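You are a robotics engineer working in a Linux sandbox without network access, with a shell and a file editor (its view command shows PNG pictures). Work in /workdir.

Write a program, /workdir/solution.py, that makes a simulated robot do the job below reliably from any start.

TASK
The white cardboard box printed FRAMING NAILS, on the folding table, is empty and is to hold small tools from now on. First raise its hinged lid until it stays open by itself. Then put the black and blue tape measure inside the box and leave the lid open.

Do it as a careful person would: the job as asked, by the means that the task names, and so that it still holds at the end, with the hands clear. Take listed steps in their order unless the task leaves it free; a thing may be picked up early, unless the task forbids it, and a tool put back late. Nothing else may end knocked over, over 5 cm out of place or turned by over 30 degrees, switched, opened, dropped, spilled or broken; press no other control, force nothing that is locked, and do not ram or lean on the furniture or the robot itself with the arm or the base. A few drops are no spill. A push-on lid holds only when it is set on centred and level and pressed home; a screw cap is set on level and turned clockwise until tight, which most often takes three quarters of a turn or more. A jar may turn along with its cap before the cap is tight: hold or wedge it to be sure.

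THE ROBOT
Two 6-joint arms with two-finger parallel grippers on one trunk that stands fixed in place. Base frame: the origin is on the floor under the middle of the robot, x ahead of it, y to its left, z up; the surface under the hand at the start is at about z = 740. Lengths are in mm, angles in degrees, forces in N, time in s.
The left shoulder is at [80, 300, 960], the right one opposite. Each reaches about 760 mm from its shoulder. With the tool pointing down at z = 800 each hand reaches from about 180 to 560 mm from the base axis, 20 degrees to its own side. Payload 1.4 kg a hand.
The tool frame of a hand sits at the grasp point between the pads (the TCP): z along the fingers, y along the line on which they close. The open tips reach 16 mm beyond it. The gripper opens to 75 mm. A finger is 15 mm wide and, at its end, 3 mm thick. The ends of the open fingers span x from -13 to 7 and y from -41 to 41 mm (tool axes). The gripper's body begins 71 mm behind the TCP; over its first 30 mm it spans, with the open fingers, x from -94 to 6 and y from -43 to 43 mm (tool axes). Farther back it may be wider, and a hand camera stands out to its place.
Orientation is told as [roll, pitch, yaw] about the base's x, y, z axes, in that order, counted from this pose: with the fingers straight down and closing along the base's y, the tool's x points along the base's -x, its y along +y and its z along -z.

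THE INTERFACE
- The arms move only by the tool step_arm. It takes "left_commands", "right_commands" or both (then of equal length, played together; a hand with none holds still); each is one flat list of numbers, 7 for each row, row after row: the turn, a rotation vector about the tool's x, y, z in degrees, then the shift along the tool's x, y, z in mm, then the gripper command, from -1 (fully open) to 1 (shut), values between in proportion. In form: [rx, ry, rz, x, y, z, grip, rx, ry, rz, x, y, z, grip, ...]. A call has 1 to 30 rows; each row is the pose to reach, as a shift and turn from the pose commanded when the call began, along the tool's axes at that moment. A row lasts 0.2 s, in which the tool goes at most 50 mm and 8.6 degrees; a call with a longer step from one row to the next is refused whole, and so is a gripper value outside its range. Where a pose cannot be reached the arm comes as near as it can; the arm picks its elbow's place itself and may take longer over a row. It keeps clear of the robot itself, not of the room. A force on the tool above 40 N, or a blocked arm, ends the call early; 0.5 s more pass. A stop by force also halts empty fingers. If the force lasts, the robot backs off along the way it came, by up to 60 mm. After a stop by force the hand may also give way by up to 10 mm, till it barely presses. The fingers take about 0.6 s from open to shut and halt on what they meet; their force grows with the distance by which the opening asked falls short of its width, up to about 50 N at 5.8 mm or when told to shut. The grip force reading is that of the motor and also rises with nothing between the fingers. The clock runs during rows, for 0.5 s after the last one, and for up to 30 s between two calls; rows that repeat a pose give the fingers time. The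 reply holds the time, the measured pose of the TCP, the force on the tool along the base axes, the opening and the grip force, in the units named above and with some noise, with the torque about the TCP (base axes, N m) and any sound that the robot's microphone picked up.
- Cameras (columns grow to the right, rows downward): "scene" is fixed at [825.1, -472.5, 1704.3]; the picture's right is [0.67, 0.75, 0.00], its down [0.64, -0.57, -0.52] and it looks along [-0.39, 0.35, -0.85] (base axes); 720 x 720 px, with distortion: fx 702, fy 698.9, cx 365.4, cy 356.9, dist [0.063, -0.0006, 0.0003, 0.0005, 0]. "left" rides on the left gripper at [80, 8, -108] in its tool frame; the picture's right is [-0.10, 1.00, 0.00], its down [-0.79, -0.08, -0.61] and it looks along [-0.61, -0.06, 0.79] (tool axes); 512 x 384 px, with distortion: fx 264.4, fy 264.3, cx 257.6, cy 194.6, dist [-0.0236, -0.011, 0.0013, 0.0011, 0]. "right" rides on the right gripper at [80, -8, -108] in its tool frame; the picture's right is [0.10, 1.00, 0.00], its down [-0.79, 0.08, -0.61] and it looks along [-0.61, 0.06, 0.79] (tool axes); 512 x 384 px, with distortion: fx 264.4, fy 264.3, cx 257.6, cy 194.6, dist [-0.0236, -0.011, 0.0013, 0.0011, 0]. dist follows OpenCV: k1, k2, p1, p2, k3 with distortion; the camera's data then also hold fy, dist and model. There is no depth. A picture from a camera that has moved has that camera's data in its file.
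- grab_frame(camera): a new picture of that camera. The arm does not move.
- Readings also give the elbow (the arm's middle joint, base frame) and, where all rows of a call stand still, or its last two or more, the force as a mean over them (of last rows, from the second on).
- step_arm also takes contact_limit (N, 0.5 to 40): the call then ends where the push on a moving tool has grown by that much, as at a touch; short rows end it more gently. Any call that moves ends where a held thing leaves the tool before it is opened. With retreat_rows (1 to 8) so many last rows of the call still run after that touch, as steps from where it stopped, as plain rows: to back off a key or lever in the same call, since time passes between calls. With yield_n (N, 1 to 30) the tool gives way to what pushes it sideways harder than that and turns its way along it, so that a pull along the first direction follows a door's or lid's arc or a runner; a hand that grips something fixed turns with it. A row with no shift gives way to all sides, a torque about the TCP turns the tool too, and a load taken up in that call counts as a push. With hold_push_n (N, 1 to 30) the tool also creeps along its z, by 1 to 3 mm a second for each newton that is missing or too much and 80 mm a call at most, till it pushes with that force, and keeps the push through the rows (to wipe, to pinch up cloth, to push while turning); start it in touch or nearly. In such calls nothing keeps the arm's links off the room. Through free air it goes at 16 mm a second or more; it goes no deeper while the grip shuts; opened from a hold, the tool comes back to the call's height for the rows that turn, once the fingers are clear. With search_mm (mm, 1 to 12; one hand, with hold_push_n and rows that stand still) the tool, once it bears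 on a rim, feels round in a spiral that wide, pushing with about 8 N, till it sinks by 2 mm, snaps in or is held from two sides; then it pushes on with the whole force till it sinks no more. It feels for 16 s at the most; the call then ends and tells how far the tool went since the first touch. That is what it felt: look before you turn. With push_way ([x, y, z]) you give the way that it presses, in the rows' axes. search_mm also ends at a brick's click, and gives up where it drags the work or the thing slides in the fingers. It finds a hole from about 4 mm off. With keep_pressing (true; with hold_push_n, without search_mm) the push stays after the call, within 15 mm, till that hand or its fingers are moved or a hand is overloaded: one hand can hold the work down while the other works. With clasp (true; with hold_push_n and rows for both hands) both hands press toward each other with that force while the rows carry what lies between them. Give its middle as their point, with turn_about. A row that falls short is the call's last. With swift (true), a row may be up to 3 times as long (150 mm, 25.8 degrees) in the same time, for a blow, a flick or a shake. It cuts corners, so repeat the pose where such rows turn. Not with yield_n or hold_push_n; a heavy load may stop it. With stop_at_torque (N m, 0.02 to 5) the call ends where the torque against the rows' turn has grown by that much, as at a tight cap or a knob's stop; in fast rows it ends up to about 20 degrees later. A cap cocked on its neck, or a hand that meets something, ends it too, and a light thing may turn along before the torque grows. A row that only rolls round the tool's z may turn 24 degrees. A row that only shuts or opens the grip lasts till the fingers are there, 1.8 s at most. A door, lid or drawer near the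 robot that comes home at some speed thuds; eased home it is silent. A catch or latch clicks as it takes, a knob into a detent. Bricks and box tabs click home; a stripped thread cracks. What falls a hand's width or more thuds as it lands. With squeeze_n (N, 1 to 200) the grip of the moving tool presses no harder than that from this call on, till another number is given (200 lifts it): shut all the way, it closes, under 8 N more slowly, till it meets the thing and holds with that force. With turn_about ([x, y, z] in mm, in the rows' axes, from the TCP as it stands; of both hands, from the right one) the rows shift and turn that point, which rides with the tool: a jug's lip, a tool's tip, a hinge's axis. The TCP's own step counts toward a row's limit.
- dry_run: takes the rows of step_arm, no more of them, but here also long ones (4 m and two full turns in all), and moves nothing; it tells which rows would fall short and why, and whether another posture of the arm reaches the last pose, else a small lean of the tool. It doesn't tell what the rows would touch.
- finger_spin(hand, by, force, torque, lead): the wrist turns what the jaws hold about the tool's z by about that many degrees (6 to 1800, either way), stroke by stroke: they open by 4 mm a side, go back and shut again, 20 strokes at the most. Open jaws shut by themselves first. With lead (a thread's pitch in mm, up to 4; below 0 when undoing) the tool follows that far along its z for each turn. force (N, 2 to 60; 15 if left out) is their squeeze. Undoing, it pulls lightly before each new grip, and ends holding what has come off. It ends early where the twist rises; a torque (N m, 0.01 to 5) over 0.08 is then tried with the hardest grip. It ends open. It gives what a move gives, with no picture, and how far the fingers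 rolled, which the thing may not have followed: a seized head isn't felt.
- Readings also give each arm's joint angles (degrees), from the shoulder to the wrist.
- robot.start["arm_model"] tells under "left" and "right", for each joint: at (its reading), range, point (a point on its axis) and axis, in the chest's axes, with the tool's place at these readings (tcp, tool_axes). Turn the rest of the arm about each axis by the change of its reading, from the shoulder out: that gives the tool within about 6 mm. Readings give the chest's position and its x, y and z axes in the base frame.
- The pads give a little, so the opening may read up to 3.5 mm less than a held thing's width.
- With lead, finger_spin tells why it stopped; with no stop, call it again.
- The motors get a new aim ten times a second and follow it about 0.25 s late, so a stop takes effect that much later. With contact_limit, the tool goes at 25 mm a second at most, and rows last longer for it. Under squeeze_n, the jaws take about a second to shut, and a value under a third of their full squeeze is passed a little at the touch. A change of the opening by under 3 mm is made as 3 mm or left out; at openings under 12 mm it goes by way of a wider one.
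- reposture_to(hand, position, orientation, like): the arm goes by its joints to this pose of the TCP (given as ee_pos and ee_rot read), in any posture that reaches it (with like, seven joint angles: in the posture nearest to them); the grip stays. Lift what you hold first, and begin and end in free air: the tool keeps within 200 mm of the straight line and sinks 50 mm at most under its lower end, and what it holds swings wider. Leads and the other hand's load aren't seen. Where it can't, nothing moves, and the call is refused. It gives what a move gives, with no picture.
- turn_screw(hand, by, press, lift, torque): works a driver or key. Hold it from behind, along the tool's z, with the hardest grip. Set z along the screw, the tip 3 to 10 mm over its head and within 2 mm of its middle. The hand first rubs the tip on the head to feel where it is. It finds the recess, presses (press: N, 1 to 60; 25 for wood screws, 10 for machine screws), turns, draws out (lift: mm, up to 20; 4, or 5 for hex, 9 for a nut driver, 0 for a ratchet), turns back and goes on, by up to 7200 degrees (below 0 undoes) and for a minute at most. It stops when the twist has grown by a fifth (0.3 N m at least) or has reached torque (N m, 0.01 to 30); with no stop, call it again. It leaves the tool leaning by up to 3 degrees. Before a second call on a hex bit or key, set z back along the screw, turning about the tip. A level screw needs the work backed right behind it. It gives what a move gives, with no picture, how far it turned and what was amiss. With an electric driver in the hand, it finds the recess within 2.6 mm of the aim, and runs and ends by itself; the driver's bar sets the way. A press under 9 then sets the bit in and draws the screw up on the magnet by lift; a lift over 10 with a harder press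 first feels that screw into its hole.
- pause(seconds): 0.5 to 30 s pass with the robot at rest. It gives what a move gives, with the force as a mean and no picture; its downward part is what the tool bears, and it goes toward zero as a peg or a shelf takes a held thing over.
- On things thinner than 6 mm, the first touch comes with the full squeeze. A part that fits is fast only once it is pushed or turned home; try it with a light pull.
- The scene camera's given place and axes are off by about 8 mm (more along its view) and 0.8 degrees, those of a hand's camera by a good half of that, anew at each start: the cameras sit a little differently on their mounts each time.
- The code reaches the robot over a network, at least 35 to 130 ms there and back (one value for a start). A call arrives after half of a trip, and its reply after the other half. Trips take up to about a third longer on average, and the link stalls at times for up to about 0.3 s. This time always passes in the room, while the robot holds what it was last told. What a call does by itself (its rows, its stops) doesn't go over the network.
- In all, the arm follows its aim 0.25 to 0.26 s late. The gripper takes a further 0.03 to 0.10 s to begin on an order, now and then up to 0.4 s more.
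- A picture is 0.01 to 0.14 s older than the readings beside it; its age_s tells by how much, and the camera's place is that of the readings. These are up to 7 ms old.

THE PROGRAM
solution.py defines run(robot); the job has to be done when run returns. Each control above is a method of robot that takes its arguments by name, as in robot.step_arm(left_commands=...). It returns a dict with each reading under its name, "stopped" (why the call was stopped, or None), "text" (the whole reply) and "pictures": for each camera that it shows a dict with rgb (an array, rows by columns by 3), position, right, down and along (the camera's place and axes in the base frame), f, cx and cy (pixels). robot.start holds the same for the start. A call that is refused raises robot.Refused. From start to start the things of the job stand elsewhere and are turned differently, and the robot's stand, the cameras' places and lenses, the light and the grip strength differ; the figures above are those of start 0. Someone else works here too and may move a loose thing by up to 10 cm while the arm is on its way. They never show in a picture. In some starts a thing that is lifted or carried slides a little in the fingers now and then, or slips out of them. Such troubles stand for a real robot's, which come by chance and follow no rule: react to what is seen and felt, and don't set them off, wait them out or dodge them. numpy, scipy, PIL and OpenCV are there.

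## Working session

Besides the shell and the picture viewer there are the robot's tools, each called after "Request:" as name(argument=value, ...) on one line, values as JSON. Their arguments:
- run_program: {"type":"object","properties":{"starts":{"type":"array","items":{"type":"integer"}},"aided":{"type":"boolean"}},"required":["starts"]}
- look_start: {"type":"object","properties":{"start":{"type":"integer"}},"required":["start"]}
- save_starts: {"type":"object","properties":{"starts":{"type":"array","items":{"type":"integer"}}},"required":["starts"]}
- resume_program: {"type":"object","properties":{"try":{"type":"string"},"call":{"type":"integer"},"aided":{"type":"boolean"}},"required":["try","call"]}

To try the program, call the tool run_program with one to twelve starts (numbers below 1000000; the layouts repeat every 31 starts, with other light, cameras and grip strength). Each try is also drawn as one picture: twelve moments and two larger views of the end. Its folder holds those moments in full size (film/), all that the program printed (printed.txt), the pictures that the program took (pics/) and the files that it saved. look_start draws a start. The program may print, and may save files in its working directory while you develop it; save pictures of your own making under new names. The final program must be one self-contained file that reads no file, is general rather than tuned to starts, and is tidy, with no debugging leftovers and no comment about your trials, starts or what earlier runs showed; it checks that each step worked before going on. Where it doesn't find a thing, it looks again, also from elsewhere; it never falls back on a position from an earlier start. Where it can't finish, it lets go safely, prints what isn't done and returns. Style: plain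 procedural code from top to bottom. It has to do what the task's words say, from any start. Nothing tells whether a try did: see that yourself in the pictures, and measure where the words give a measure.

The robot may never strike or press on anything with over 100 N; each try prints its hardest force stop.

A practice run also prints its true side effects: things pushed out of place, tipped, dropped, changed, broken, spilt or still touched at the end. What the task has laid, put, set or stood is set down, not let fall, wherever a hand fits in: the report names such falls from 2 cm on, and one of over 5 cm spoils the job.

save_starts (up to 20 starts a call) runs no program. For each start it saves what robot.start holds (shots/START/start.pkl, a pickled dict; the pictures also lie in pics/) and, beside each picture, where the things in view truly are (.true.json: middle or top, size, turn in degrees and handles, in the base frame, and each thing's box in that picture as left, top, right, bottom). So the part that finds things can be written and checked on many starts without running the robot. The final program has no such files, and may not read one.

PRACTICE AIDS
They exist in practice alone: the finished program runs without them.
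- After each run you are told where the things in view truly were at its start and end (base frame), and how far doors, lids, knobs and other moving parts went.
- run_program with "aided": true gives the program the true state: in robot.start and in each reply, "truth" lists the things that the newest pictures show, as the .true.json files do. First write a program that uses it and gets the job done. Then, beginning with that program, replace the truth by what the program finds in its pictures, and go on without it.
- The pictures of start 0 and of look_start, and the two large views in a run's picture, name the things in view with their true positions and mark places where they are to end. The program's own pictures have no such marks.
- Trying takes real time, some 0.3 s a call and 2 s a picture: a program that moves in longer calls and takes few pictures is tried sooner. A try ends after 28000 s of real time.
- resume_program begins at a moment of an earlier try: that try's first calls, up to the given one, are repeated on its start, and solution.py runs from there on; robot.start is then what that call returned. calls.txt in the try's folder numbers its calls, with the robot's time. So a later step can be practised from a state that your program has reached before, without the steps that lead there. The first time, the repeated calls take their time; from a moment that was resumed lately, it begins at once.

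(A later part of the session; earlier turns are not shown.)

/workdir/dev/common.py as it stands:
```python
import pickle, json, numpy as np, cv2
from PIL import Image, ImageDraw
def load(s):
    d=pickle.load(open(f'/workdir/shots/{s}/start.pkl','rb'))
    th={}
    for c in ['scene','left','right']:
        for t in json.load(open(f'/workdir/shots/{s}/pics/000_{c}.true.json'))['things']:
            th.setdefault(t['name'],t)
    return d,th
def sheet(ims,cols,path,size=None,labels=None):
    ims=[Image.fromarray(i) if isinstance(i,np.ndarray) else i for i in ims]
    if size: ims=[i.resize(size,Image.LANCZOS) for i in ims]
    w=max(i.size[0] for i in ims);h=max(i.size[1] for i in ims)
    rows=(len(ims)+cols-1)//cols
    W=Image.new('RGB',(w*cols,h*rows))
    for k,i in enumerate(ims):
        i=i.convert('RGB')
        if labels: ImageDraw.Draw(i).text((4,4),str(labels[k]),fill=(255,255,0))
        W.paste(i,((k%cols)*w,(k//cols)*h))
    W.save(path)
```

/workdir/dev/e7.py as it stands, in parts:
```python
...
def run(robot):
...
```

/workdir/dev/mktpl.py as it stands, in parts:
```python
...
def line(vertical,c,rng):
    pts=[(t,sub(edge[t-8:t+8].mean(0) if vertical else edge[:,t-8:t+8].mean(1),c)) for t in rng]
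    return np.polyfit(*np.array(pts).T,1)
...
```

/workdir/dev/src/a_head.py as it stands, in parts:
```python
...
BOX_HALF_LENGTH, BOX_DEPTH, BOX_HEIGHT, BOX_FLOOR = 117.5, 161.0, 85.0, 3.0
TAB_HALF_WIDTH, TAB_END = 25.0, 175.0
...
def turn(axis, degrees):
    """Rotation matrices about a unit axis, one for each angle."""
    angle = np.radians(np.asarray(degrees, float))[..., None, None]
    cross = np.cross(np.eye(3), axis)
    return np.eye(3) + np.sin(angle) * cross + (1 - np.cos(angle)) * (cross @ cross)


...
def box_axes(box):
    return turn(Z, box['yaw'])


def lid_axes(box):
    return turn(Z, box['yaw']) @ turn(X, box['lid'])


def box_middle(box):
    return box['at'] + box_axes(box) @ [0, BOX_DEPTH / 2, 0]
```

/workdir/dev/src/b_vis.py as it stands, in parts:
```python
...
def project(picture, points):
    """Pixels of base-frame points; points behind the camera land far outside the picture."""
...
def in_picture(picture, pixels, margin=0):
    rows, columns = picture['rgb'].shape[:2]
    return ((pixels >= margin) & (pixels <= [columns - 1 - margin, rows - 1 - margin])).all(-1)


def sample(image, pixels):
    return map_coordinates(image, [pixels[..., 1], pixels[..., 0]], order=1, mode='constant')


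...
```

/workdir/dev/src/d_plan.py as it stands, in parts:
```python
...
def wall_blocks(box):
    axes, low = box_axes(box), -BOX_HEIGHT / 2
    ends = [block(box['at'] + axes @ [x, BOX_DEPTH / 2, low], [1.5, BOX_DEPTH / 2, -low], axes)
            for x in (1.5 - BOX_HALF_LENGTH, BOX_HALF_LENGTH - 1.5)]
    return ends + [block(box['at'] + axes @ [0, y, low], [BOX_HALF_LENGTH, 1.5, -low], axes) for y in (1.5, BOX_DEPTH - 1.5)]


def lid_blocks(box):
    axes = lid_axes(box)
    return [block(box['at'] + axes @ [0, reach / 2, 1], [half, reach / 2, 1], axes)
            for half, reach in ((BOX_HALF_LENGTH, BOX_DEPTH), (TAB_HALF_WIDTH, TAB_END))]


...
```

Request:
run_program(starts=[6,23,11,29,3,16,21,8,1,12], aided=true)

```text
start 6: the program ran to its end; ended at 38 s after 27 calls; force stops 0; side effects: none; picture: runs/009_start6/film.png
truly, at the start (base frame, mm): framing nail box lid middle [540.0, -157.0, 826.0], turned to -0.0 degrees (shut 0.0, open 125.0); tape measure middle [390.0, 203.0, 773.0], turned 49.0 degrees; hammer middle [565.0, 170.0, 756.0], turned 94.0 degrees; framing nail box middle [539.0, -156.0, 782.0], turned 49.0 degrees; battery charger middle [375.0, 520.0, 779.0], turned 98.0 degrees; blue water beaker middle [675.0, 190.0, 870.0], turned 90.0 degrees; battery pack middle [539.0, 553.0, 766.0], turned 110.0 degrees; black tool case lid middle [618.0, -605.0, 933.0], turned to -0.0 degrees (shut 0.0, open 115.0); black tool case middle [615.0, -605.0, 832.0], turned 87.0 degrees; ear defenders middle [690.0, 500.0, 781.0], turned 170.0 degrees
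truly, at the end (base frame, mm): framing nail box lid middle [441.0, -69.0, 898.0], turned to 116.0 degrees (shut 0.0, open 125.0); tape measure middle [390.0, 203.0, 773.0], turned 49.0 degrees; framing nail box inside top [529.0, -146.0, 743.0], turned 49.0 degrees; battery charger middle [375.0, 520.0, 779.0], turned 98.0 degrees; black tool case lid middle [618.0, -605.0, 933.0], turned to -0.0 degrees (shut 0.0, open 115.0); battery pack middle [539.0, 553.0, 766.0], turned 110.0 degrees
truly, parts that move: framing nail box lid turns from 0 (shut) to 125 (open) degrees: -0 at the start, -0 to 116 on the way, 116 at the end; black tool case lid turns from 0 (shut) to 115 (open) degrees: -0 at the start, -0 to -0 on the way, -0 at the end; short lag screw tub lid turns from 0 (shut) to 115 (open) degrees: -0 at the start, -0 to -0 on the way, -0 at the end; long lag screw tub lid turns from 0 (shut) to 115 (open) degrees: -0 at the start, -0 to -0 on the way, -0 at the end

start 23: the program ran to its end; ended at 42 s after 26 calls; force stops 0; side effects: none; picture: runs/009_start23/film.png
truly, at the start (base frame, mm): framing nail box lid middle [585.0, -124.0, 826.0], turned to -0.0 degrees (shut 0.0, open 125.0); tape measure middle [436.0, 313.0, 773.0], turned -82.0 degrees; hammer middle [565.0, 270.0, 756.0], turned 94.0 degrees; blue water beaker middle [675.0, 290.0, 870.0], turned 90.0 degrees; framing nail box middle [584.0, -125.0, 782.0], turned 142.0 degrees; black tool case lid middle [618.0, -505.0, 933.0], turned to -0.0 degrees (shut 0.0, open 115.0); black tool case middle [615.0, -505.0, 832.0], turned 87.0 degrees; battery charger middle [375.0, 620.0, 779.0], turned 98.0 degrees; battery pack middle [539.0, 653.0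, 766.0], turned 110.0 degrees; spirit level middle [750.0, -500.0, 854.0], turned 91.0 degrees; level rest block middle [750.0, -505.0, 784.0], turned 91.0 degrees
truly, at the end (base frame, mm): framing nail box lid middle [509.0, -223.0, 894.0], turned to 121.3 degrees (shut 0.0, open 125.0); tape measure middle [436.0, 313.0, 773.0], turned -82.0 degrees; framing nail box inside top [587.0, -128.0, 743.0], turned 141.0 degrees; battery charger middle [375.0, 620.0, 779.0], turned 98.0 degrees; black tool case lid middle [618.0, -505.0, 933.0], turned to -0.0 degrees (shut 0.0, open 115.0); black tool case middle [615.0, -505.0, 832.0], turned 87.0 degrees; battery pack middle [539.0, 653.0, 766.0], turned 110.0 degrees; hammer middle [565.0, 270.0, 756.0], turned 94.0 degrees
truly, parts that move: framing nail box lid turns from 0 (shut) to 125 (open) degrees: -0 at the start, -0 to 121.3 on the way, 121.3 at the end; black tool case lid turns from 0 (shut) to 115 (open) degrees: -0 at the start, -0 to -0 on the way, -0 at the end; short lag screw tub lid turns from 0 (shut) to 115 (open) degrees: -0 at the start, -0 to -0 on the way, -0 at the end; long lag screw tub lid turns from 0 (shut) to 115 (open) degrees: -0 at the start, -0 to -0 on the way, -0 at the end

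start 11: the program ran to its end; ended at 45 s after 29 calls; force stops 0; side effects: none; picture: runs/009_start11/film.png
truly, at the start (base frame, mm): framing nail box lid middle [535.0, -199.0, 826.0], turned to -0.0 degrees (shut 0.0, open 125.0); tape measure middle [431.0, 134.0, 773.0], turned 43.0 degrees; framing nail box middle [534.0, -200.0, 782.0], turned 142.0 degrees; hammer middle [565.0, 170.0, 756.0], turned 94.0 degrees; battery charger middle [375.0, 520.0, 779.0], turned 98.0 degrees; blue water beaker middle [675.0, 190.0, 870.0], turned 90.0 degrees; battery pack middle [539.0, 553.0, 766.0], turned 110.0 degrees; black tool case lid middle [618.0, -605.0, 933.0], turned to -0.0 degrees (shut 0.0, open 115.0); black tool case middle [615.0, -605.0, 832.0], turned 87.0 degrees; ear defenders middle [690.0, 500.0, 781.0], turned 170.0 degrees
truly, at the end (base frame, mm): framing nail box lid middle [457.0, -300.0, 895.0], turned to 120.7 degrees (shut 0.0, open 125.0); tape measure middle [431.0, 134.0, 773.0], turned 43.0 degrees; framing nail box inside top [532.0, -203.0, 743.0], turned 142.0 degrees; battery charger middle [375.0, 520.0, 779.0], turned 98.0 degrees; battery pack middle [539.0, 553.0, 766.0], turned 110.0 degrees; black tool case lid middle [618.0, -605.0, 933.0], turned to -0.0 degrees (shut 0.0, open 115.0)
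truly, parts that move: framing nail box lid turns from 0 (shut) to 125 (open) degrees: -0 at the start, -0 to 120.7 on the way, 120.7 at the end; black tool case lid turns from 0 (shut) to 115 (open) degrees: -0 at the start, -0 to -0 on the way, -0 at the end; short lag screw tub lid turns from 0 (shut) to 115 (open) degrees: -0 at the start, -0 to -0 on the way, -0 at the end; long lag screw tub lid turns from 0 (shut) to 115 (open) degrees: -0 at the start, -0 to -0 on the way, -0 at the end

start 29: the program ran to its end; ended at 39 s after 25 calls; force stops 0; side effects: none; picture: runs/009_start29/film.png
truly, at the start (base frame, mm): framing nail box lid middle [408.0, -176.0, 826.0], turned to -0.0 degrees (shut 0.0, open 125.0); tape measure middle [440.0, 182.0, 773.0], turned -10.0 degrees; framing nail box middle [410.0, -176.0, 782.0], turned -93.0 degrees; hammer middle [565.0, 220.0, 756.0], turned 94.0 degrees; blue water beaker middle [675.0, 240.0, 870.0], turned 90.0 degrees; battery charger middle [375.0, 570.0, 779.0], turned 98.0 degrees; black tool case lid middle [618.0, -555.0, 933.0], turned to -0.0 degrees (shut 0.0, open 115.0); black tool case middle [615.0, -555.0, 832.0], turned 87.0 degrees; battery pack middle [539.0, 603.0, 766.0], turned 110.0 degrees; ear defenders middle [690.0, 550.0, 781.0], turned 170.0 degrees
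truly, at the end (base frame, mm): framing nail box lid middle [532.0, -181.0, 896.0], turned to 118.9 degrees (shut 0.0, open 125.0); tape measure middle [440.0, 182.0, 773.0], turned -10.0 degrees; battery charger middle [375.0, 570.0, 779.0], turned 98.0 degrees; black tool case lid middle [618.0, -555.0, 933.0], turned to -0.0 degrees (shut 0.0, open 115.0); battery pack middle [539.0, 603.0, 766.0], turned 110.0 degrees; framing nail box middle [411.0, -175.0, 782.0], turned -93.0 degrees; black tool case middle [615.0, -555.0, 832.0], turned 87.0 degrees
truly, parts that move: framing nail box lid turns from 0 (shut) to 125 (open) degrees: -0 at the start, -0 to 118.9 on the way, 118.9 at the end; black tool case lid turns from 0 (shut) to 115 (open) degrees: -0 at the start, -0 to -0 on the way, -0 at the end; short lag screw tub lid turns from 0 (shut) to 115 (open) degrees: -0 at the start, -0 to -0 on the way, -0 at the end; long lag screw tub lid turns from 0 (shut) to 115 (open) degrees: -0 at the start, -0 to -0 on the way, -0 at the end

start 3: the program ran to its end; ended at 35 s after 25 calls; force stops 0; side effects: none; picture: runs/009_start3/film.png
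truly, at the start (base frame, mm): framing nail box lid middle [457.0, -205.0, 826.0], turned to -0.0 degrees (shut 0.0, open 125.0); tape measure middle [241.0, 88.0, 773.0], turned 74.0 degrees; framing nail box middle [457.0, -203.0, 782.0], turned 8.0 degrees; hammer middle [515.0, 170.0, 756.0], turned 94.0 degrees; blue water beaker middle [625.0, 190.0, 870.0], turned 90.0 degrees; battery charger middle [325.0, 520.0, 779.0], turned 98.0 degrees; battery pack middle [489.0, 553.0, 766.0], turned 110.0 degrees; black tool case lid middle [568.0, -605.0, 933.0], turned to -0.0 degrees (shut 0.0, open 115.0); black tool case middle [565.0, -605.0, 832.0], turned 87.0 degrees; ear defenders middle [640.0, 500.0, 781.0], turned 170.0 degrees; two-inch lag screw middle [790.0, -92.0, 831.0], turned 2.0 degrees
truly, at the end (base frame, mm): framing nail box lid middle [441.0, -77.0, 894.0], turned to 121.0 degrees (shut 0.0, open 125.0); tape measure middle [241.0, 88.0, 773.0], turned 74.0 degrees; framing nail box inside top [459.0, -199.0, 743.0], turned 8.0 degrees; battery charger middle [325.0, 520.0, 779.0], turned 98.0 degrees; black tool case lid middle [568.0, -605.0, 933.0], turned to -0.0 degrees (shut 0.0, open 115.0); battery pack middle [489.0, 553.0, 766.0], turned 110.0 degrees; black tool case middle [565.0, -605.0, 832.0], turned 87.0 degrees
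truly, parts that move: framing nail box lid turns from 0 (shut) to 125 (open) degrees: -0 at the start, -0 to 121 on the way, 121 at the end; black tool case lid turns from 0 (shut) to 115 (open) degrees: -0 at the start, -0 to -0 on the way, -0 at the end; short lag screw tub lid turns from 0 (shut) to 115 (open) degrees: -0 at the start, -0 to -0 on the way, -0 at the end; long lag screw tub lid turns from 0 (shut) to 115 (open) degrees: -0 at the start, -0 to -0 on the way, -0 at the end

start 16: the program ran to its end; ended at 39 s after 25 calls; force stops 0; side effects: none; picture: runs/009_start16/film.png
truly, at the start (base frame, mm): framing nail box lid middle [484.0, 139.0, 826.0], turned to -0.0 degrees (shut 0.0, open 125.0); tape measure middle [224.0, 311.0, 773.0], turned 93.0 degrees; framing nail box middle [484.0, 138.0, 782.0], turned -165.0 degrees; blue water beaker middle [343.0, 612.0, 870.0], turned 135.0 degrees; two-inch lag screw middle [621.0, 571.0, 831.0], turned 49.0 degrees; three-inch lag screw middle [620.0, 548.0, 750.0], turned 141.0 degrees; hammer middle [279.0, 520.0, 756.0], turned 139.0 degrees; short lag screw tub middle [651.0, 573.0, 856.0], turned 132.0 degrees; two-inch lag screw middle [649.0, 565.0, 831.0], turned -136.0 degrees; short lag screw tub lid middle [654.0, 576.0, 897.0], turned to -0.0 degrees (shut 0.0, open 115.0); long lag screw tub lid middle [653.0, 576.0, 816.0], turned to -0.0 degrees (shut 0.0, open 115.0); three-inch lag screw middle [648.0, 560.0, 750.0], turned -37.0 degrees; long lag screw tub middle [651.0, 573.0, 775.0], turned 139.0 degrees; three-inch lag screw middle [661.0, 591.0, 750.0], turned -20.0 degrees; contractor bag box middle [774.0, 484.0, 800.0], turned 135.0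 degrees
truly, at the end (base frame, mm): framing nail box lid middle [517.0, 19.0, 895.0], turned to 119.8 degrees (shut 0.0, open 125.0); tape measure middle [224.0, 311.0, 773.0], turned 93.0 degrees; framing nail box inside top [486.0, 136.0, 743.0], turned -165.0 degrees; blue water beaker middle [343.0, 612.0, 870.0], turned 135.0 degrees; hammer middle [279.0, 520.0, 756.0], turned 139.0 degrees
truly, parts that move: framing nail box lid turns from 0 (shut) to 125 (open) degrees: -0 at the start, -0 to 119.8 on the way, 119.8 at the end; short lag screw tub lid turns from 0 (shut) to 115 (open) degrees: -0 at the start, -0 to -0 on the way, -0 at the end; long lag screw tub lid turns from 0 (shut) to 115 (open) degrees: -0 at the start, -0 to -0 on the way, -0 at the end; black tool case lid turns from 0 (shut) to 115 (open) degrees: -0 at the start, -0 to -0 on the way, -0 at the end

start 21: the program ran to its end; ended at 42 s after 27 calls; force stops 0; side effects: none; picture: runs/009_start21/film.png
truly, at the start (base frame, mm): framing nail box lid middle [466.0, -124.0, 826.0], turned to -0.0 degrees (shut 0.0, open 125.0); tape measure middle [659.0, 164.0, 773.0], turned 34.0 degrees; framing nail box middle [465.0, -126.0, 782.0], turned 156.0 degrees; black tool case lid middle [363.0, -582.0, 933.0], turned to -0.0 degrees (shut 0.0, open 115.0); black tool case middle [361.0, -580.0, 832.0], turned 42.0 degrees; spirit level middle [460.0, -672.0, 854.0], turned 46.0 degrees; level rest block middle [456.0, -675.0, 784.0], turned 46.0 degrees
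truly, at the end (base frame, mm): framing nail box lid middle [416.0, -239.0, 895.0], turned to 119.5 degrees (shut 0.0, open 125.0); tape measure middle [659.0, 164.0, 773.0], turned 34.0 degrees; framing nail box inside top [466.0, -128.0, 743.0], turned 156.0 degrees; black tool case lid middle [363.0, -582.0, 933.0], turned to -0.0 degrees (shut 0.0, open 115.0); black tool case middle [361.0, -580.0, 832.0], turned 42.0 degrees; lag screw case lid middle [143.0, -759.0, 1012.0], turned to -0.0 degrees (shut 0.0, open 115.0); lag screw case middle [141.0, -757.0, 963.0], turned 41.0 degrees; cordless drill chuck middle [337.0, -795.0, 950.0], turned to 0.0 degrees (shut 0.0, open 360.0); spirit level middle [460.0, -672.0, 854.0], turned 46.0 degrees; parts organiser lid middle [126.0, -790.0, 916.0], turned to -0.0 degrees (shut 0.0, open 115.0); level rest block middle [456.0, -675.0, 784.0], turned 46.0 degrees; parts organiser middle [124.0, -788.0, 825.0], turned 48.0 degrees
truly, parts that move: framing nail box lid turns from 0 (shut) to 125 (open) degrees: -0 at the start, -0 to 119.5 on the way, 119.5 at the end; black tool case lid turns from 0 (shut) to 115 (open) degrees: -0 at the start, -0 to -0 on the way, -0 at the end; lag screw case lid turns from 0 (shut) to 115 (open) degrees: -0 at the start, -0 to -0 on the way, -0 at the end; parts organiser lid turns from 0 (shut) to 115 (open) degrees: -0 at the start, -0 to -0 on the way, -0 at the end; cordless drill chuck turns from 0 (shut) to 360 (open) degrees: 0 at the start, 0 to 0 on the way, 0 at the end

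start 8: the program ran to its end; ended at 44 s after 29 calls; force stops 0; side effects: none; picture: runs/009_start8/film.png
truly, at the start (base frame, mm): framing nail box lid middle [585.0, -220.0, 826.0], turned to -0.0 degrees (shut 0.0, open 125.0); tape measure middle [344.0, 1.0, 773.0], turned 66.0 degrees; hammer middle [565.0, 170.0, 756.0], turned 94.0 degrees; framing nail box middle [585.0, -222.0, 782.0], turned 180.0 degrees; battery charger middle [375.0, 520.0, 779.0], turned 98.0 degrees; blue water beaker middle [675.0, 190.0, 870.0], turned 90.0 degrees; battery pack middle [539.0, 553.0, 766.0], turned 110.0 degrees; black tool case lid middle [618.0, -605.0, 933.0], turned to -0.0 degrees (shut 0.0, open 115.0); black tool case middle [615.0, -605.0, 832.0], turned 87.0 degrees; ear defenders middle [690.0, 500.0, 781.0], turned 170.0 degrees
truly, at the end (base frame, mm): framing nail box lid middle [586.0, -346.0, 899.0], turned to 114.6 degrees (shut 0.0, open 125.0); tape measure middle [344.0, 1.0, 773.0], turned 66.0 degrees; framing nail box inside top [585.0, -231.0, 743.0], turned -180.0 degrees; battery charger middle [375.0, 520.0, 779.0], turned 98.0 degrees; battery pack middle [539.0, 553.0, 766.0], turned 110.0 degrees; black tool case lid middle [618.0, -605.0, 933.0], turned to -0.0 degrees (shut 0.0, open 115.0); black tool case middle [615.0, -605.0, 832.0], turned 87.0 degrees
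truly, parts that move: framing nail box lid turns from 0 (shut) to 125 (open) degrees: -0 at the start, -0 to 114.6 on the way, 114.6 at the end; black tool case lid turns from 0 (shut) to 115 (open) degrees: -0 at the start, -0 to -0 on the way, -0 at the end; short lag screw tub lid turns from 0 (shut) to 115 (open) degrees: -0 at the start, -0 to -0 on the way, -0 at the end; long lag screw tub lid turns from 0 (shut) to 115 (open) degrees: -0 at the start, -0 to -0 on the way, -0 at the end

start 1: the program ran to its end; ended at 40 s after 25 calls; force stops 0; side effects: none; picture: runs/009_start1/film.png
truly, at the start (base frame, mm): framing nail box lid middle [624.0, -176.0, 826.0], turned to -0.0 degrees (shut 0.0, open 125.0); tape measure middle [378.0, 191.0, 773.0], turned -2.0 degrees; hammer middle [565.0, 170.0, 756.0], turned 94.0 degrees; battery charger middle [375.0, 520.0, 779.0], turned 98.0 degrees; framing nail box middle [625.0, -175.0, 782.0], turned -65.0 degrees; blue water beaker middle [675.0, 190.0, 870.0], turned 90.0 degrees; battery pack middle [539.0, 553.0, 766.0], turned 110.0 degrees; black tool case lid middle [618.0, -605.0, 933.0], turned to -0.0 degrees (shut 0.0, open 115.0); black tool case middle [615.0, -605.0, 832.0], turned 87.0 degrees; ear defenders middle [690.0, 500.0, 781.0], turned 170.0 degrees
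truly, at the end (base frame, mm): framing nail box lid middle [736.0, -123.0, 896.0], turned to 118.9 degrees (shut 0.0, open 125.0); tape measure middle [378.0, 191.0, 773.0], turned -2.0 degrees; framing nail box inside top [627.0, -174.0, 743.0], turned -65.0 degrees; battery charger middle [375.0, 520.0, 779.0], turned 98.0 degrees; battery pack middle [539.0, 553.0, 766.0], turned 110.0 degrees; black tool case lid middle [618.0, -605.0, 933.0], turned to -0.0 degrees (shut 0.0, open 115.0)
truly, parts that move: framing nail box lid turns from 0 (shut) to 125 (open) degrees: -0 at the start, -0 to 118.9 on the way, 118.9 at the end; black tool case lid turns from 0 (shut) to 115 (open) degrees: -0 at the start, -0 to -0 on the way, -0 at the end; short lag screw tub lid turns from 0 (shut) to 115 (open) degrees: -0 at the start, -0 to -0 on the way, -0 at the end; long lag screw tub lid turns from 0 (shut) to 115 (open) degrees: -0 at the start, -0 to -0 on the way, -0 at the end

start 12: the program ran to its end; ended at 35 s after 25 calls; force stops 0; side effects: none; picture: runs/009_start12/film.png
truly, at the start (base frame, mm): framing nail box lid middle [463.0, -254.0, 826.0], turned to -0.0 degrees (shut 0.0, open 125.0); tape measure middle [342.0, 9.0, 773.0], turned 134.0 degrees; framing nail box middle [462.0, -252.0, 782.0], turned 18.0 degrees; hammer middle [565.0, 170.0, 756.0], turned 94.0 degrees; battery charger middle [375.0, 520.0, 779.0], turned 98.0 degrees; blue water beaker middle [675.0, 190.0, 870.0], turned 90.0 degrees; battery pack middle [539.0, 553.0, 766.0], turned 110.0 degrees; black tool case lid middle [618.0, -605.0, 933.0], turned to -0.0 degrees (shut 0.0, open 115.0); black tool case middle [615.0, -605.0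, 832.0], turned 87.0 degrees; ear defenders middle [690.0, 500.0, 781.0], turned 170.0 degrees
truly, at the end (base frame, mm): framing nail box lid middle [424.0, -133.0, 897.0], turned to 117.2 degrees (shut 0.0, open 125.0); tape measure middle [342.0, 9.0, 773.0], turned 134.0 degrees; framing nail box inside top [463.0, -245.0, 743.0], turned 19.0 degrees; battery charger middle [375.0, 520.0, 779.0], turned 98.0 degrees; battery pack middle [539.0, 553.0, 766.0], turned 110.0 degrees; black tool case lid middle [618.0, -605.0, 933.0], turned to -0.0 degrees (shut 0.0, open 115.0); framing nail box middle [463.0, -245.0, 782.0], turned 19.0 degrees
truly, parts that move: framing nail box lid turns from 0 (shut) to 125 (open) degrees: -0 at the start, -0 to 117.2 on the way, 117.2 at the end; black tool case lid turns from 0 (shut) to 115 (open) degrees: -0 at the start, -0 to -0 on the way, -0 at the end
```

```bash
cd /workdir; for s in 6 23 8; do cut -c1-120 runs/009_start$s/log.txt; done; grep -h "look\|above" runs/009*/log.txt | cut -d'|' -f1; cd dev; cat > z.py <<'E'
from harness import *
ims=[];lab=[]
for f in sorted(glob.glob('/workdir/runs/00[69]_*/open.pkl')):
    o=pickle.load(open(f,'rb')); pic=o['picture']; u,v=project(pic,box_middle(o['box'])).astype(int)
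    ims.append(Image.fromarray(pic['rgb']).crop((u-170,v-180,u+170,v+160))); lab.append(f[14:-9])
sheet(ims,5,'z.png',labels=lab)
E
python z.py
```

```text
  0.0 r plan 3.5 head -70 tilt 55 [ 0.3 18.9 17.1 29.2  1.2] | lid -0 shift [0. 0. 0.] 0 tape [390.0, 203.0, 773.0] 49.0
  0.0 r look n=79 dp=[ 4.2 -1.5 -1.2] dr=[-1.1  1.7 -4.2] | lid -0 shift [0. 0. 0.] 0
  0.0 r above [-2.6 -1.3  1.7] n=36 dp=[ 4.  -2.7 -2.8] dr=[-0.9  2.8 -3. ] | lid -0 shift [0. 0. 0.] 0
 19.5 r outside [-0.1  2.7 -0.1] [-0.1  2.7 -0.1] | lid -0 shift [0. 0. 0.] 0
 19.5 r under [ 3.3 -2.7 -6.7] [-0.7  0.6 -0.3] | lid 0 shift [-1. -1.  0.] 0
 24.4 r arc 17 err [ 0.9 -1.8 -3.4] | lid 14 shift [-2. -4.  0.] 0
 26.8 r arc 43 err [1.3 1.9 1.5] | lid 38 shift [-2. -8.  0.] -1
 28.6 r arc 69 err [-2.3 -0.4  2.5] | lid 64 shift [ -3. -14.   0.] -1
 30.5 r arc 94 err [-0.1  0.3  1.2] | lid 89 shift [ -3. -14.   0.] -1
 32.3 r arc 120 err [ 1.1 -2.2  0. ] | lid 116 shift [ -3. -14.   0.] -1
 37.9 r park True | lid 116 shift [ -3. -14.   0.] -1
  0.0 l plan 4.3 head 70 tilt 60 [ 0.5 12.3 14.6 28.   1.3] | lid -0 shift [0. 0. 0.] 0 tape [436.0, 313.0, 773.0] -82.0
  0.0 l look n=72 dp=[-1.5  5.5  2.6] dr=[-0.5 -0.9 -2.3] | lid -0 shift [0. 0. 0.] 0
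  0.0 l above [ 1.4 -0.5  2.5] n=38 dp=[-5.4  3.9  3.4] dr=[ 0.  -1.3 -2.6] | lid -0 shift [0. 0. 0.] 0
 21.2 l outside [ 0.4 -0.6 -1.8] [ 0.4 -0.6 -1.8] | lid -0 shift [0. 0. 0.] 0
 21.2 l under [-0.8  1.3  0.1] [-0.8  1.3  0.1] | lid -0 shift [0. 0. 0.] 0
 24.5 l arc 17 err [ -2.4   0.1 -14.5] | lid 11 shift [ 1. -1.  0.] -0
 27.0 l arc 43 err [-0.5  0.4  2. ] | lid 42 shift [ 1. -0.  0.] -1
 28.9 l arc 69 err [-0.4 -2.1  2. ] | lid 70 shift [2. 0. 0.] -2
 30.8 l arc 94 err [1.3 1.4 4. ] | lid 95 shift [2. 0. 0.] -2
 32.8 l arc 120 err [-0.7 -0.   1.8] | lid 121 shift [ 3. -0.  0.] -2
 41.7 l park True | lid 121 shift [ 3. -0.  0.] -2
  0.0 r plan 2.6 head 60 tilt 45 [ 0.7 22.7 19.  45.   0.9] | lid -0 shift [0. 0. 0.] 0 tape [344.0, 1.0, 773.0] 66.0 1
  0.0 r look n=67 dp=[ 5.4 -7.2 -7.3] dr=[-4.7  5.4  1. ] | lid -0 shift [0. 0. 0.] 0
  0.0 r above [-1.7 -5.6 -1.4] n=59 dp=[  6.6 -10.8  -7.7] dr=[-5.7  4.8  0.9] | lid -0 shift [0. 0. 0.] 0
 22.6 r outside [1.2 1.4 4.5] [ 0.3 -1.6 -1.4] | lid -0 shift [0. 0. 0.] 0
 22.6 r under [ 1.6  2.8 -1.4] [ 1.4  0.5 -1. ] | lid 0 shift [ 0. -1.  0.] 0
 28.8 r arc 17 err [-1.9 -2.  -4.5] | lid 14 shift [ 0. -3.  0.] 0
 31.2 r arc 43 err [1.3 1.4 3.4] | lid 39 shift [ 1. -5.  0.] 1
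 33.1 r arc 69 err [0.8 0.2 1.2] | lid 64 shift [ 0. -9.  0.] 1
 35.2 r arc 94 err [-0.7  1.2  1.5] | lid 88 shift [ 0. -9.  0.] 1
 37.2 r arc 120 err [-1.7 -0.4 -0.1] | lid 115 shift [ 0. -9.  0.] 1
 43.3 r park True | lid 115 shift [ 0. -9.  0.] 1
  0.0 r look n=71 dp=[2.6 0.  0.1] dr=[-1.5 -1.1 -0.3] 
  0.0 r above [ 0.  -1.2  0. ] n=68 dp=[ 4.3 -1.3 -0.4] dr=[-1.4 -1.1 -0.2] 
  0.0 l look n=68 dp=[-2.8  9.2 -5.4] dr=[1.2 2.6 0.3] 
  0.0 l above [ 0.2 -1.4 -2.4] n=30 dp=[-5.8  8.1 -5.4] dr=[ 0.8  2.6 -0.4] 
  0.0 r look n=82 dp=[-2.8 -0.2 -7.1] dr=[-0.6  1.   2.2] 
  0.0 r above [-1.  -1.   0.6] n=32 dp=[-6.  -2.3 -9. ] dr=[-0.7  0.6  1.9] 
  0.0 l look n=65 dp=[-0.3 -0.4 -8.1] dr=[ 3.8 -0.1  0.2] 
  0.0 l above [1.2 1.5 1.3] n=70 dp=[-2.2 -3.2 -8.8] dr=[ 3.8  0.2 -0.5] 
  0.0 l look n=67 dp=[ 4.2 14.  -7.2] dr=[1.6 4.9 0.8] 
  0.0 l above [ 3.1 -0.6  2.7] n=56 dp=[ 2.8 10.7 -4.8] dr=[1.  5.2 0.6] 
  0.0 l look n=72 dp=[-1.5  5.5  2.6] dr=[-0.5 -0.9 -2.3] 
  0.0 l above [ 1.4 -0.5  2.5] n=38 dp=[-5.4  3.9  3.4] dr=[ 0.  -1.3 -2.6] 
  0.0 r look n=72 dp=[ -6.2   1.6 -10. ] dr=[-0.3  1.5  0.2] 
  0.0 r above [ 0.3 -1.1 -0.4] n=70 dp=[ -6.6   1.1 -10.1] dr=[-0.2  1.6  0.3] 
  0.0 r look n=72 dp=[3.9 4.5 8.5] dr=[-0.6 -3.3 -1.7] 
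  0.0 r above [ 0.7 -1.4  0.1] n=72 dp=[3.3 4.7 4.3] dr=[-1.4 -2.8 -1.1] 
  0.0 r look n=79 dp=[ 4.2 -1.5 -1.2] dr=[-1.1  1.7 -4.2] 
  0.0 r above [-2.6 -1.3  1.7] n=36 dp=[ 4.  -2.7 -2.8] dr=[-0.9  2.8 -3. ] 
  0.0 r look n=67 dp=[ 5.4 -7.2 -7.3] dr=[-4.7  5.4  1. ] 
  0.0 r above [-1.7 -5.6 -1.4] n=59 dp=[  6.6 -10.8  -7.7] dr=[-5.7  4.8  0.9] 
```

View /workdir/dev/z.png

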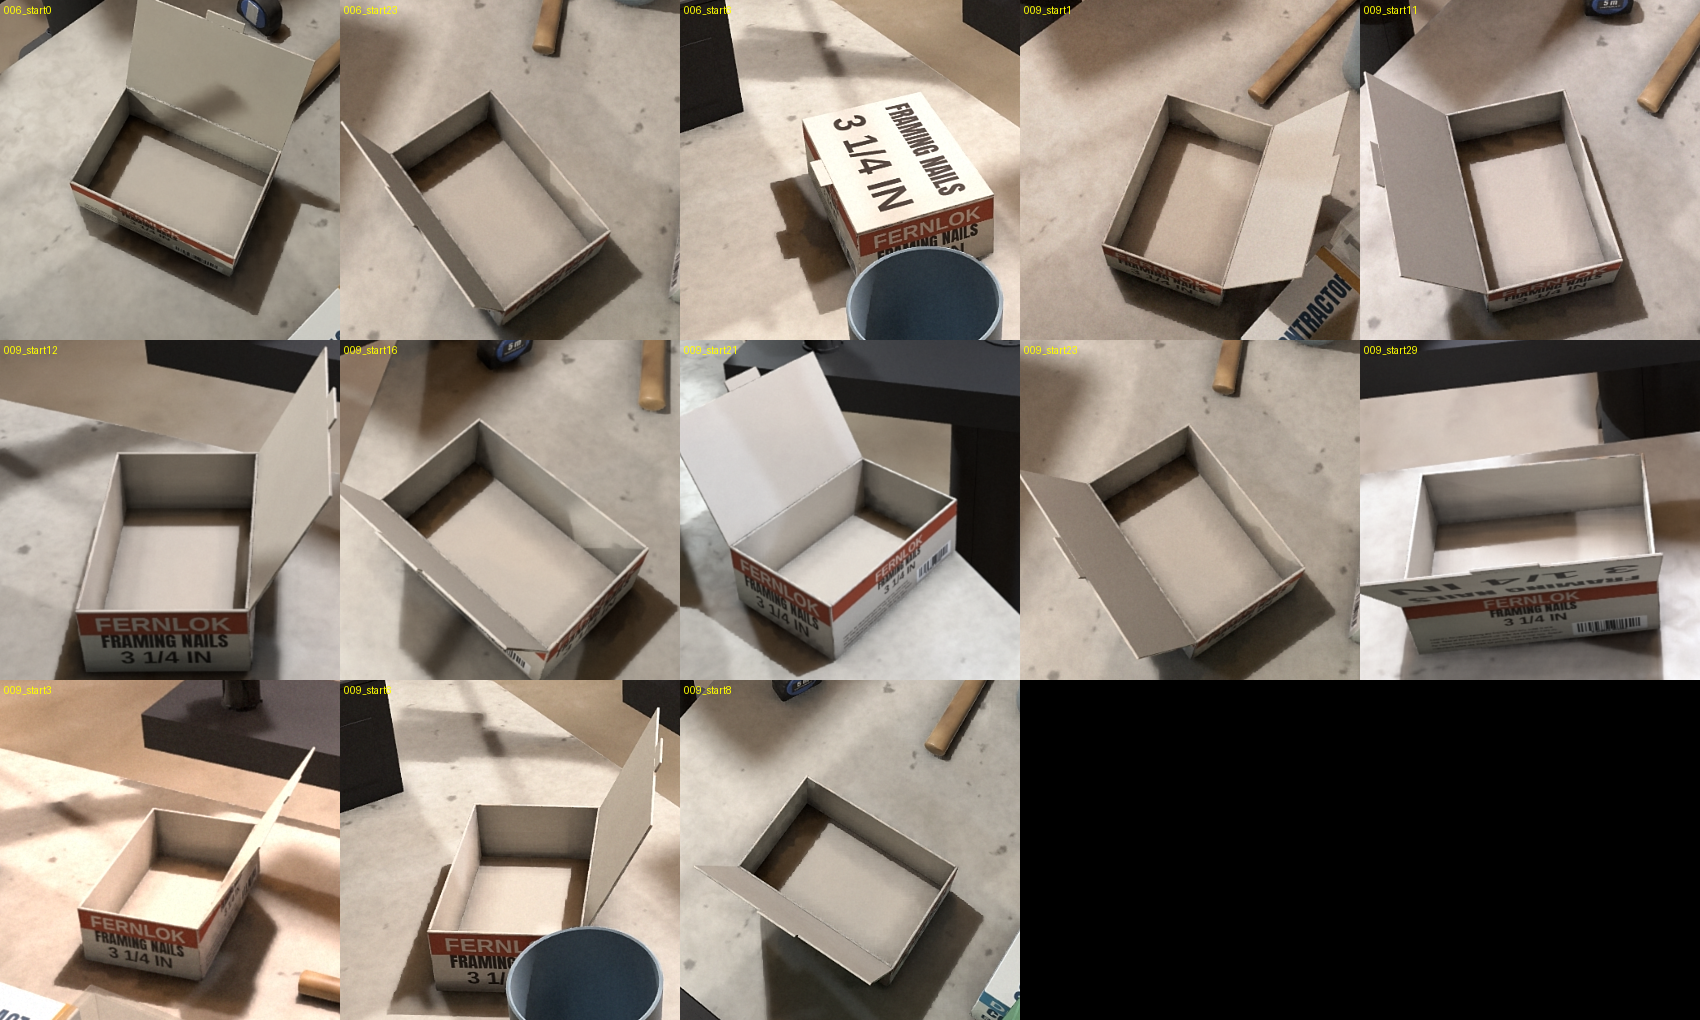

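```bash
cd /workdir/dev; cat > src/b_zbox.py <<'E'

# ---------------------------------------------------------------- finding the box

def edge_field(image):
    """For each pixel a complex number: its size tells how surely an edge runs there, half its angle across it."""
    light = cv2.GaussianBlur(np.log(image.astype(np.float32) + 12), (0, 0), 0.7)
    dx, dy = cv2.Sobel(light, -1, 1, 0), cv2.Sobel(light, -1, 0, 1)
    real, imaginary, energy = (cv2.GaussianBlur(part.sum(-1), (0, 0), 1.2)
                               for part in (dx * dx - dy * dy, 2 * dx * dy, dx * dx + dy * dy))
    return (real + 1j * imaginary) / (energy + 3 * np.median(energy) + 1e-6)


def hidden(points, eye, blocks):
    """Whether one of the blocks lies between the eye and each point."""
    result = False
    for middle, axes, half, rounding in blocks:
        start, sight = (points - middle) @ axes, (eye - points) @ axes
        length = np.linalg.norm(sight, axis=-1)
        faces = np.array([(side * (half + rounding) - start) / (sight + 1e-9) for side in (1, -1)])
        result = result | (np.maximum(faces.min(0).max(-1), 6 / length) < np.minimum(faces.max(0).min(-1), 1))
    return result


def dashes(*corners):
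    """Short pieces, each a pair of ends, along the line through the corners."""
    runs = [np.linspace(a, b, int(np.linalg.norm(np.subtract(b, a)) / 8) + 1) for a, b in zip(corners, corners[1:])]
    return np.concatenate([np.stack([run[:-1], run[1:]], 1) for run in runs])


def ring(grow, z):
    x, near, far = BOX_HALF_LENGTH + grow, -grow, BOX_DEPTH + grow
    return [(-x, near, z), (-x, far, z), (x, far, z), (x, near, z), (-x, near, z)]


TRAY_EDGES = np.concatenate([dashes(*ring(-1, 0.5)), dashes(*ring(-3.5, BOX_FLOOR - BOX_HEIGHT)),
                             dashes(*ring(0.5, -BOX_HEIGHT))]
                            + [dashes(*ends) for ends in zip(ring(-1, 0)[:4], ring(-1, -BOX_HEIGHT))])
LID_EDGES = np.concatenate([dashes(*ring(0.2, 1)[:4]),
                            dashes((-TAB_HALF_WIDTH, TAB_END + 0.2, 1), (TAB_HALF_WIDTH, TAB_END + 0.2, 1))])


def edge_match(picture, field, box, in_front):
    """How well each piece of the tray's and the lid's edges shows in the picture; 0 where it is hidden."""
    ends = box['at'] + np.concatenate([TRAY_EDGES @ box_axes(box).T, LID_EDGES @ lid_axes(box).T])
    pixels = project(picture, ends)
    along = (pixels[:, 1] - pixels[:, 0]) @ [1, 1j]
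    match = -(sample(field, pixels.mean(1)) * np.conj(along) ** 2).real / (np.abs(along) ** 2 + 1)
    unseen = hidden(ends.mean(1), picture['position'], wall_blocks(box) + lid_blocks(box) + in_front)
    return np.where(unseen | ~in_picture(picture, pixels.mean(1), 2), 0, match - 0.3)


def find_open_box(picture, before, span, in_front):
    """The box whose rim and raised lid fit the picture's edges best within span of where it was, or None."""
    steps = np.arange(-span - 150, span + 151, 2.0)
    plane = box_middle(before) + np.stack([*np.meshgrid(steps, steps), np.zeros((len(steps),) * 2)], -1)
    flat = edge_field(cv2.remap(picture['rgb'], project(picture, plane).astype(np.float32), None, cv2.INTER_LINEAR,
                                borderMode=cv2.BORDER_REPLICATE))
    flat = np.dstack([flat.real, flat.imag]).astype(np.float32)
    guesses = []
    for yaw in before['yaw'] + np.arange(-70, 71, 2.0):
        rim = np.zeros((151, 151, 2), np.float32)
        corners = ((np.array(ring(-1, 0)) - [0, BOX_DEPTH / 2, 0]) @ turn(Z, yaw).T)[:, :2] / 2 + 75
        for a, b in zip(corners, corners[1:]):
            across = -np.exp(2j * np.angle((b - a) @ [1, 1j]))
            cv2.line(rim, a.round().astype(int).tolist(), b.round().astype(int).tolist(), (across.real, across.imag))
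        _, score, _, (column, row) = cv2.minMaxLoc(cv2.matchTemplate(flat, rim, cv2.TM_CCORR))
        guesses.append((score / np.count_nonzero(rim.any(-1)), *plane[row + 75, column + 75, :2], yaw))
    field = edge_field(picture['rgb'])

    def box_at(values):
        middle = np.array([values[0], values[1], before['at'][2]])
        return {'at': middle - turn(Z, values[2]) @ [0, BOX_DEPTH / 2, 0], 'yaw': values[2], 'lid': values[3]}

    def misfit(values):
        return -edge_match(picture, field, box_at(values), in_front).sum()

    start = min(([*guess[1:], lid] for guess in sorted(guesses)[-4:] for lid in np.arange(8, 130, 2.0)), key=misfit)
    simplex = start + np.vstack([np.zeros(4), np.diag([2, 2, 1, 1.5])])
    best = minimize(misfit, start, method='Nelder-Mead', options={'initial_simplex': simplex, 'xatol': 0.2, 'fatol': 1})
    match = edge_match(picture, field, box_at(best.x), in_front)
    return dict(box_at(best.x), dbg=(match[:len(TRAY_EDGES)].sum(), match[len(TRAY_EDGES):].sum()))
E
cat > t3.py <<'E'
from harness import *
np.set_printoptions(precision=1,suppress=True,linewidth=160)
rng=np.random.default_rng(0)
ims=[]
for f in sorted(glob.glob('/workdir/runs/009_*/open.pkl')):
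    o=pickle.load(open(f,'rb')); line=f[18:-9]
    for pic,tb in o['mids']+[(o['picture'],o['true'])]:
        prior=dict(o['box'],at=o['box']['at']+np.r_[rng.uniform(-70,70,2),0],yaw=o['box']['yaw']+rng.uniform(-25,25))
        t=time.time(); b=find_open_box(pic,prior,130,[]); t=time.time()-t
        line+=' | %3.0f %+4.0f d%3.0f y%+2.0f (%2.0f %2.0f)'%(tb['lid'],b['lid']-tb['lid'],np.linalg.norm(b['at']-tb['at']),(b['yaw']-tb['yaw']+180)%360-180,*b['dbg'])
    print(line,'%.1fs'%t)
E
python t3.py
```

```text
start1 |  14  +78 d  3 y+0 (38 21) |  42   +0 d  2 y-0 (72 31) |  68   +1 d  2 y+1 (47 34) |  94   -1 d  3 y-1 (50 22) | 119   -1 d  2 y-1 (43 22) | 119   -1 d  3 y-0 (81 32) 0.6s
start11 |  12   +3 d  6 y-0 (57 41) |  40   +0 d  7 y+0 (62 41) |  68  -40 d 27 y+1 (20  8) |  93   -0 d  7 y+0 (85 27) | 121   +0 d  6 y+0 (67 24) | 121   -1 d  7 y+0 (93 37) 0.6s
start12 |  15   +1 d  8 y+0 (74 37) |  40   +1 d  8 y+0 (80 41) |  66   +1 d  8 y+0 (77 37) |  91   -0 d  8 y+0 (95 27) | 117   +0 d  9 y+0 (112 26) | 117   -0 d 10 y-0 (112 35) 0.6s
start16 |  15   -5 d 17 y+1 (30 10) |  43   +2 d  7 y+0 (55 41) |  68   +1 d  8 y+0 (63 31) |  94   +1 d  8 y+0 (55 33) | 120   -0 d  7 y+0 (58 24) | 120   -0 d  7 y+0 (105 24) 0.6s
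start21 |  13   -0 d  3 y+0 (52 39) |  42   -1 d  4 y-0 (70 20) |  68   +1 d  5 y+0 (99 15) |  94   -1 d  5 y+0 (96 18) | 120   -2 d  6 y-0 (91 16) | 120   -0 d  6 y-1 (101 33) 0.7s
start23 |  11   -1 d 16 y-1 (53 39) |  42   +1 d 14 y-1 (60 40) |  70   -0 d 13 y-1 (62 27) |  95  -35 d 11 y-3 (42 -3) | 121   -1 d 15 y-1 (61 27) | 121   -1 d 15 y-1 (88 35) 0.6s
start29 |  17   +1 d  9 y+2 (41 37) |  43  -33 d118 y-91 (26  8) |  68  -44 d 10 y+0 (43 17) |  94   -1 d  9 y+1 (56 32) | 119   -1 d 10 y+1 (50 16) | 119   -0 d  9 y+1 (94 17) 0.6s
start3 |  12   +1 d  9 y-0 (65 30) |  41   +1 d  8 y-0 (72 29) |  68   -0 d  8 y-0 (76 28) |  95   -0 d  8 y-0 (74 29) | 121   -1 d  8 y-0 (93 18) | 121   -1 d  8 y-0 (83 18) 0.6s
start6 |  14   -0 d 12 y-1 (18 30) |  38   +2 d 11 y-0 (22 26) |  64   +1 d 10 y-0 (20 21) |  89   +0 d 10 y-0 (29 21) | 116   +0 d 10 y-1 (56 27) | 116   -0 d 11 y-1 (55 31) 0.6s
start8 |  14   +1 d  4 y+0 (55 38) |  39   +0 d  4 y+0 (58 32) |  64   +0 d  4 y+0 (64 35) |  88   -0 d  4 y+0 (49 25) | 115   -3 d  6 y+1 (54 18) | 115   +1 d  4 y-0 (82 26) 0.7s
```

```bash
cd /workdir/dev; cat > z.py <<'E'
from harness import *
ims=[];lab=[];big=[]
for s in range(31):
    d,th=load(s); t=th['tape measure']; c=np.array(t['centre'])
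    for cam in ('scene','left','right'):
        pic=d['pictures'][cam]; u,v=project(pic,c); r=60*pic['f']/np.linalg.norm(c-pic['position'])
        if in_picture(pic,np.array([u,v]),15):
            im=Image.fromarray(pic['rgb']).crop((int(u-r),int(v-r),int(u+r),int(v+r)))
            ray=(pic['position']-c)@turn(Z,t['yaw']); ray/=np.linalg.norm(ray)
            (ims if cam=='scene' else big).append((im,'%d %s az%.0f el%.0f'%(s,cam[0],np.degrees(np.arctan2(ray[1],ray[0])),np.degrees(np.arcsin(ray[2])))))
a=ims+big
sheet([i for i,_ in a],10,'z.png',size=(180,180),labels=[l for _,l in a])
E
python z.py
```

```text
(no output)
```

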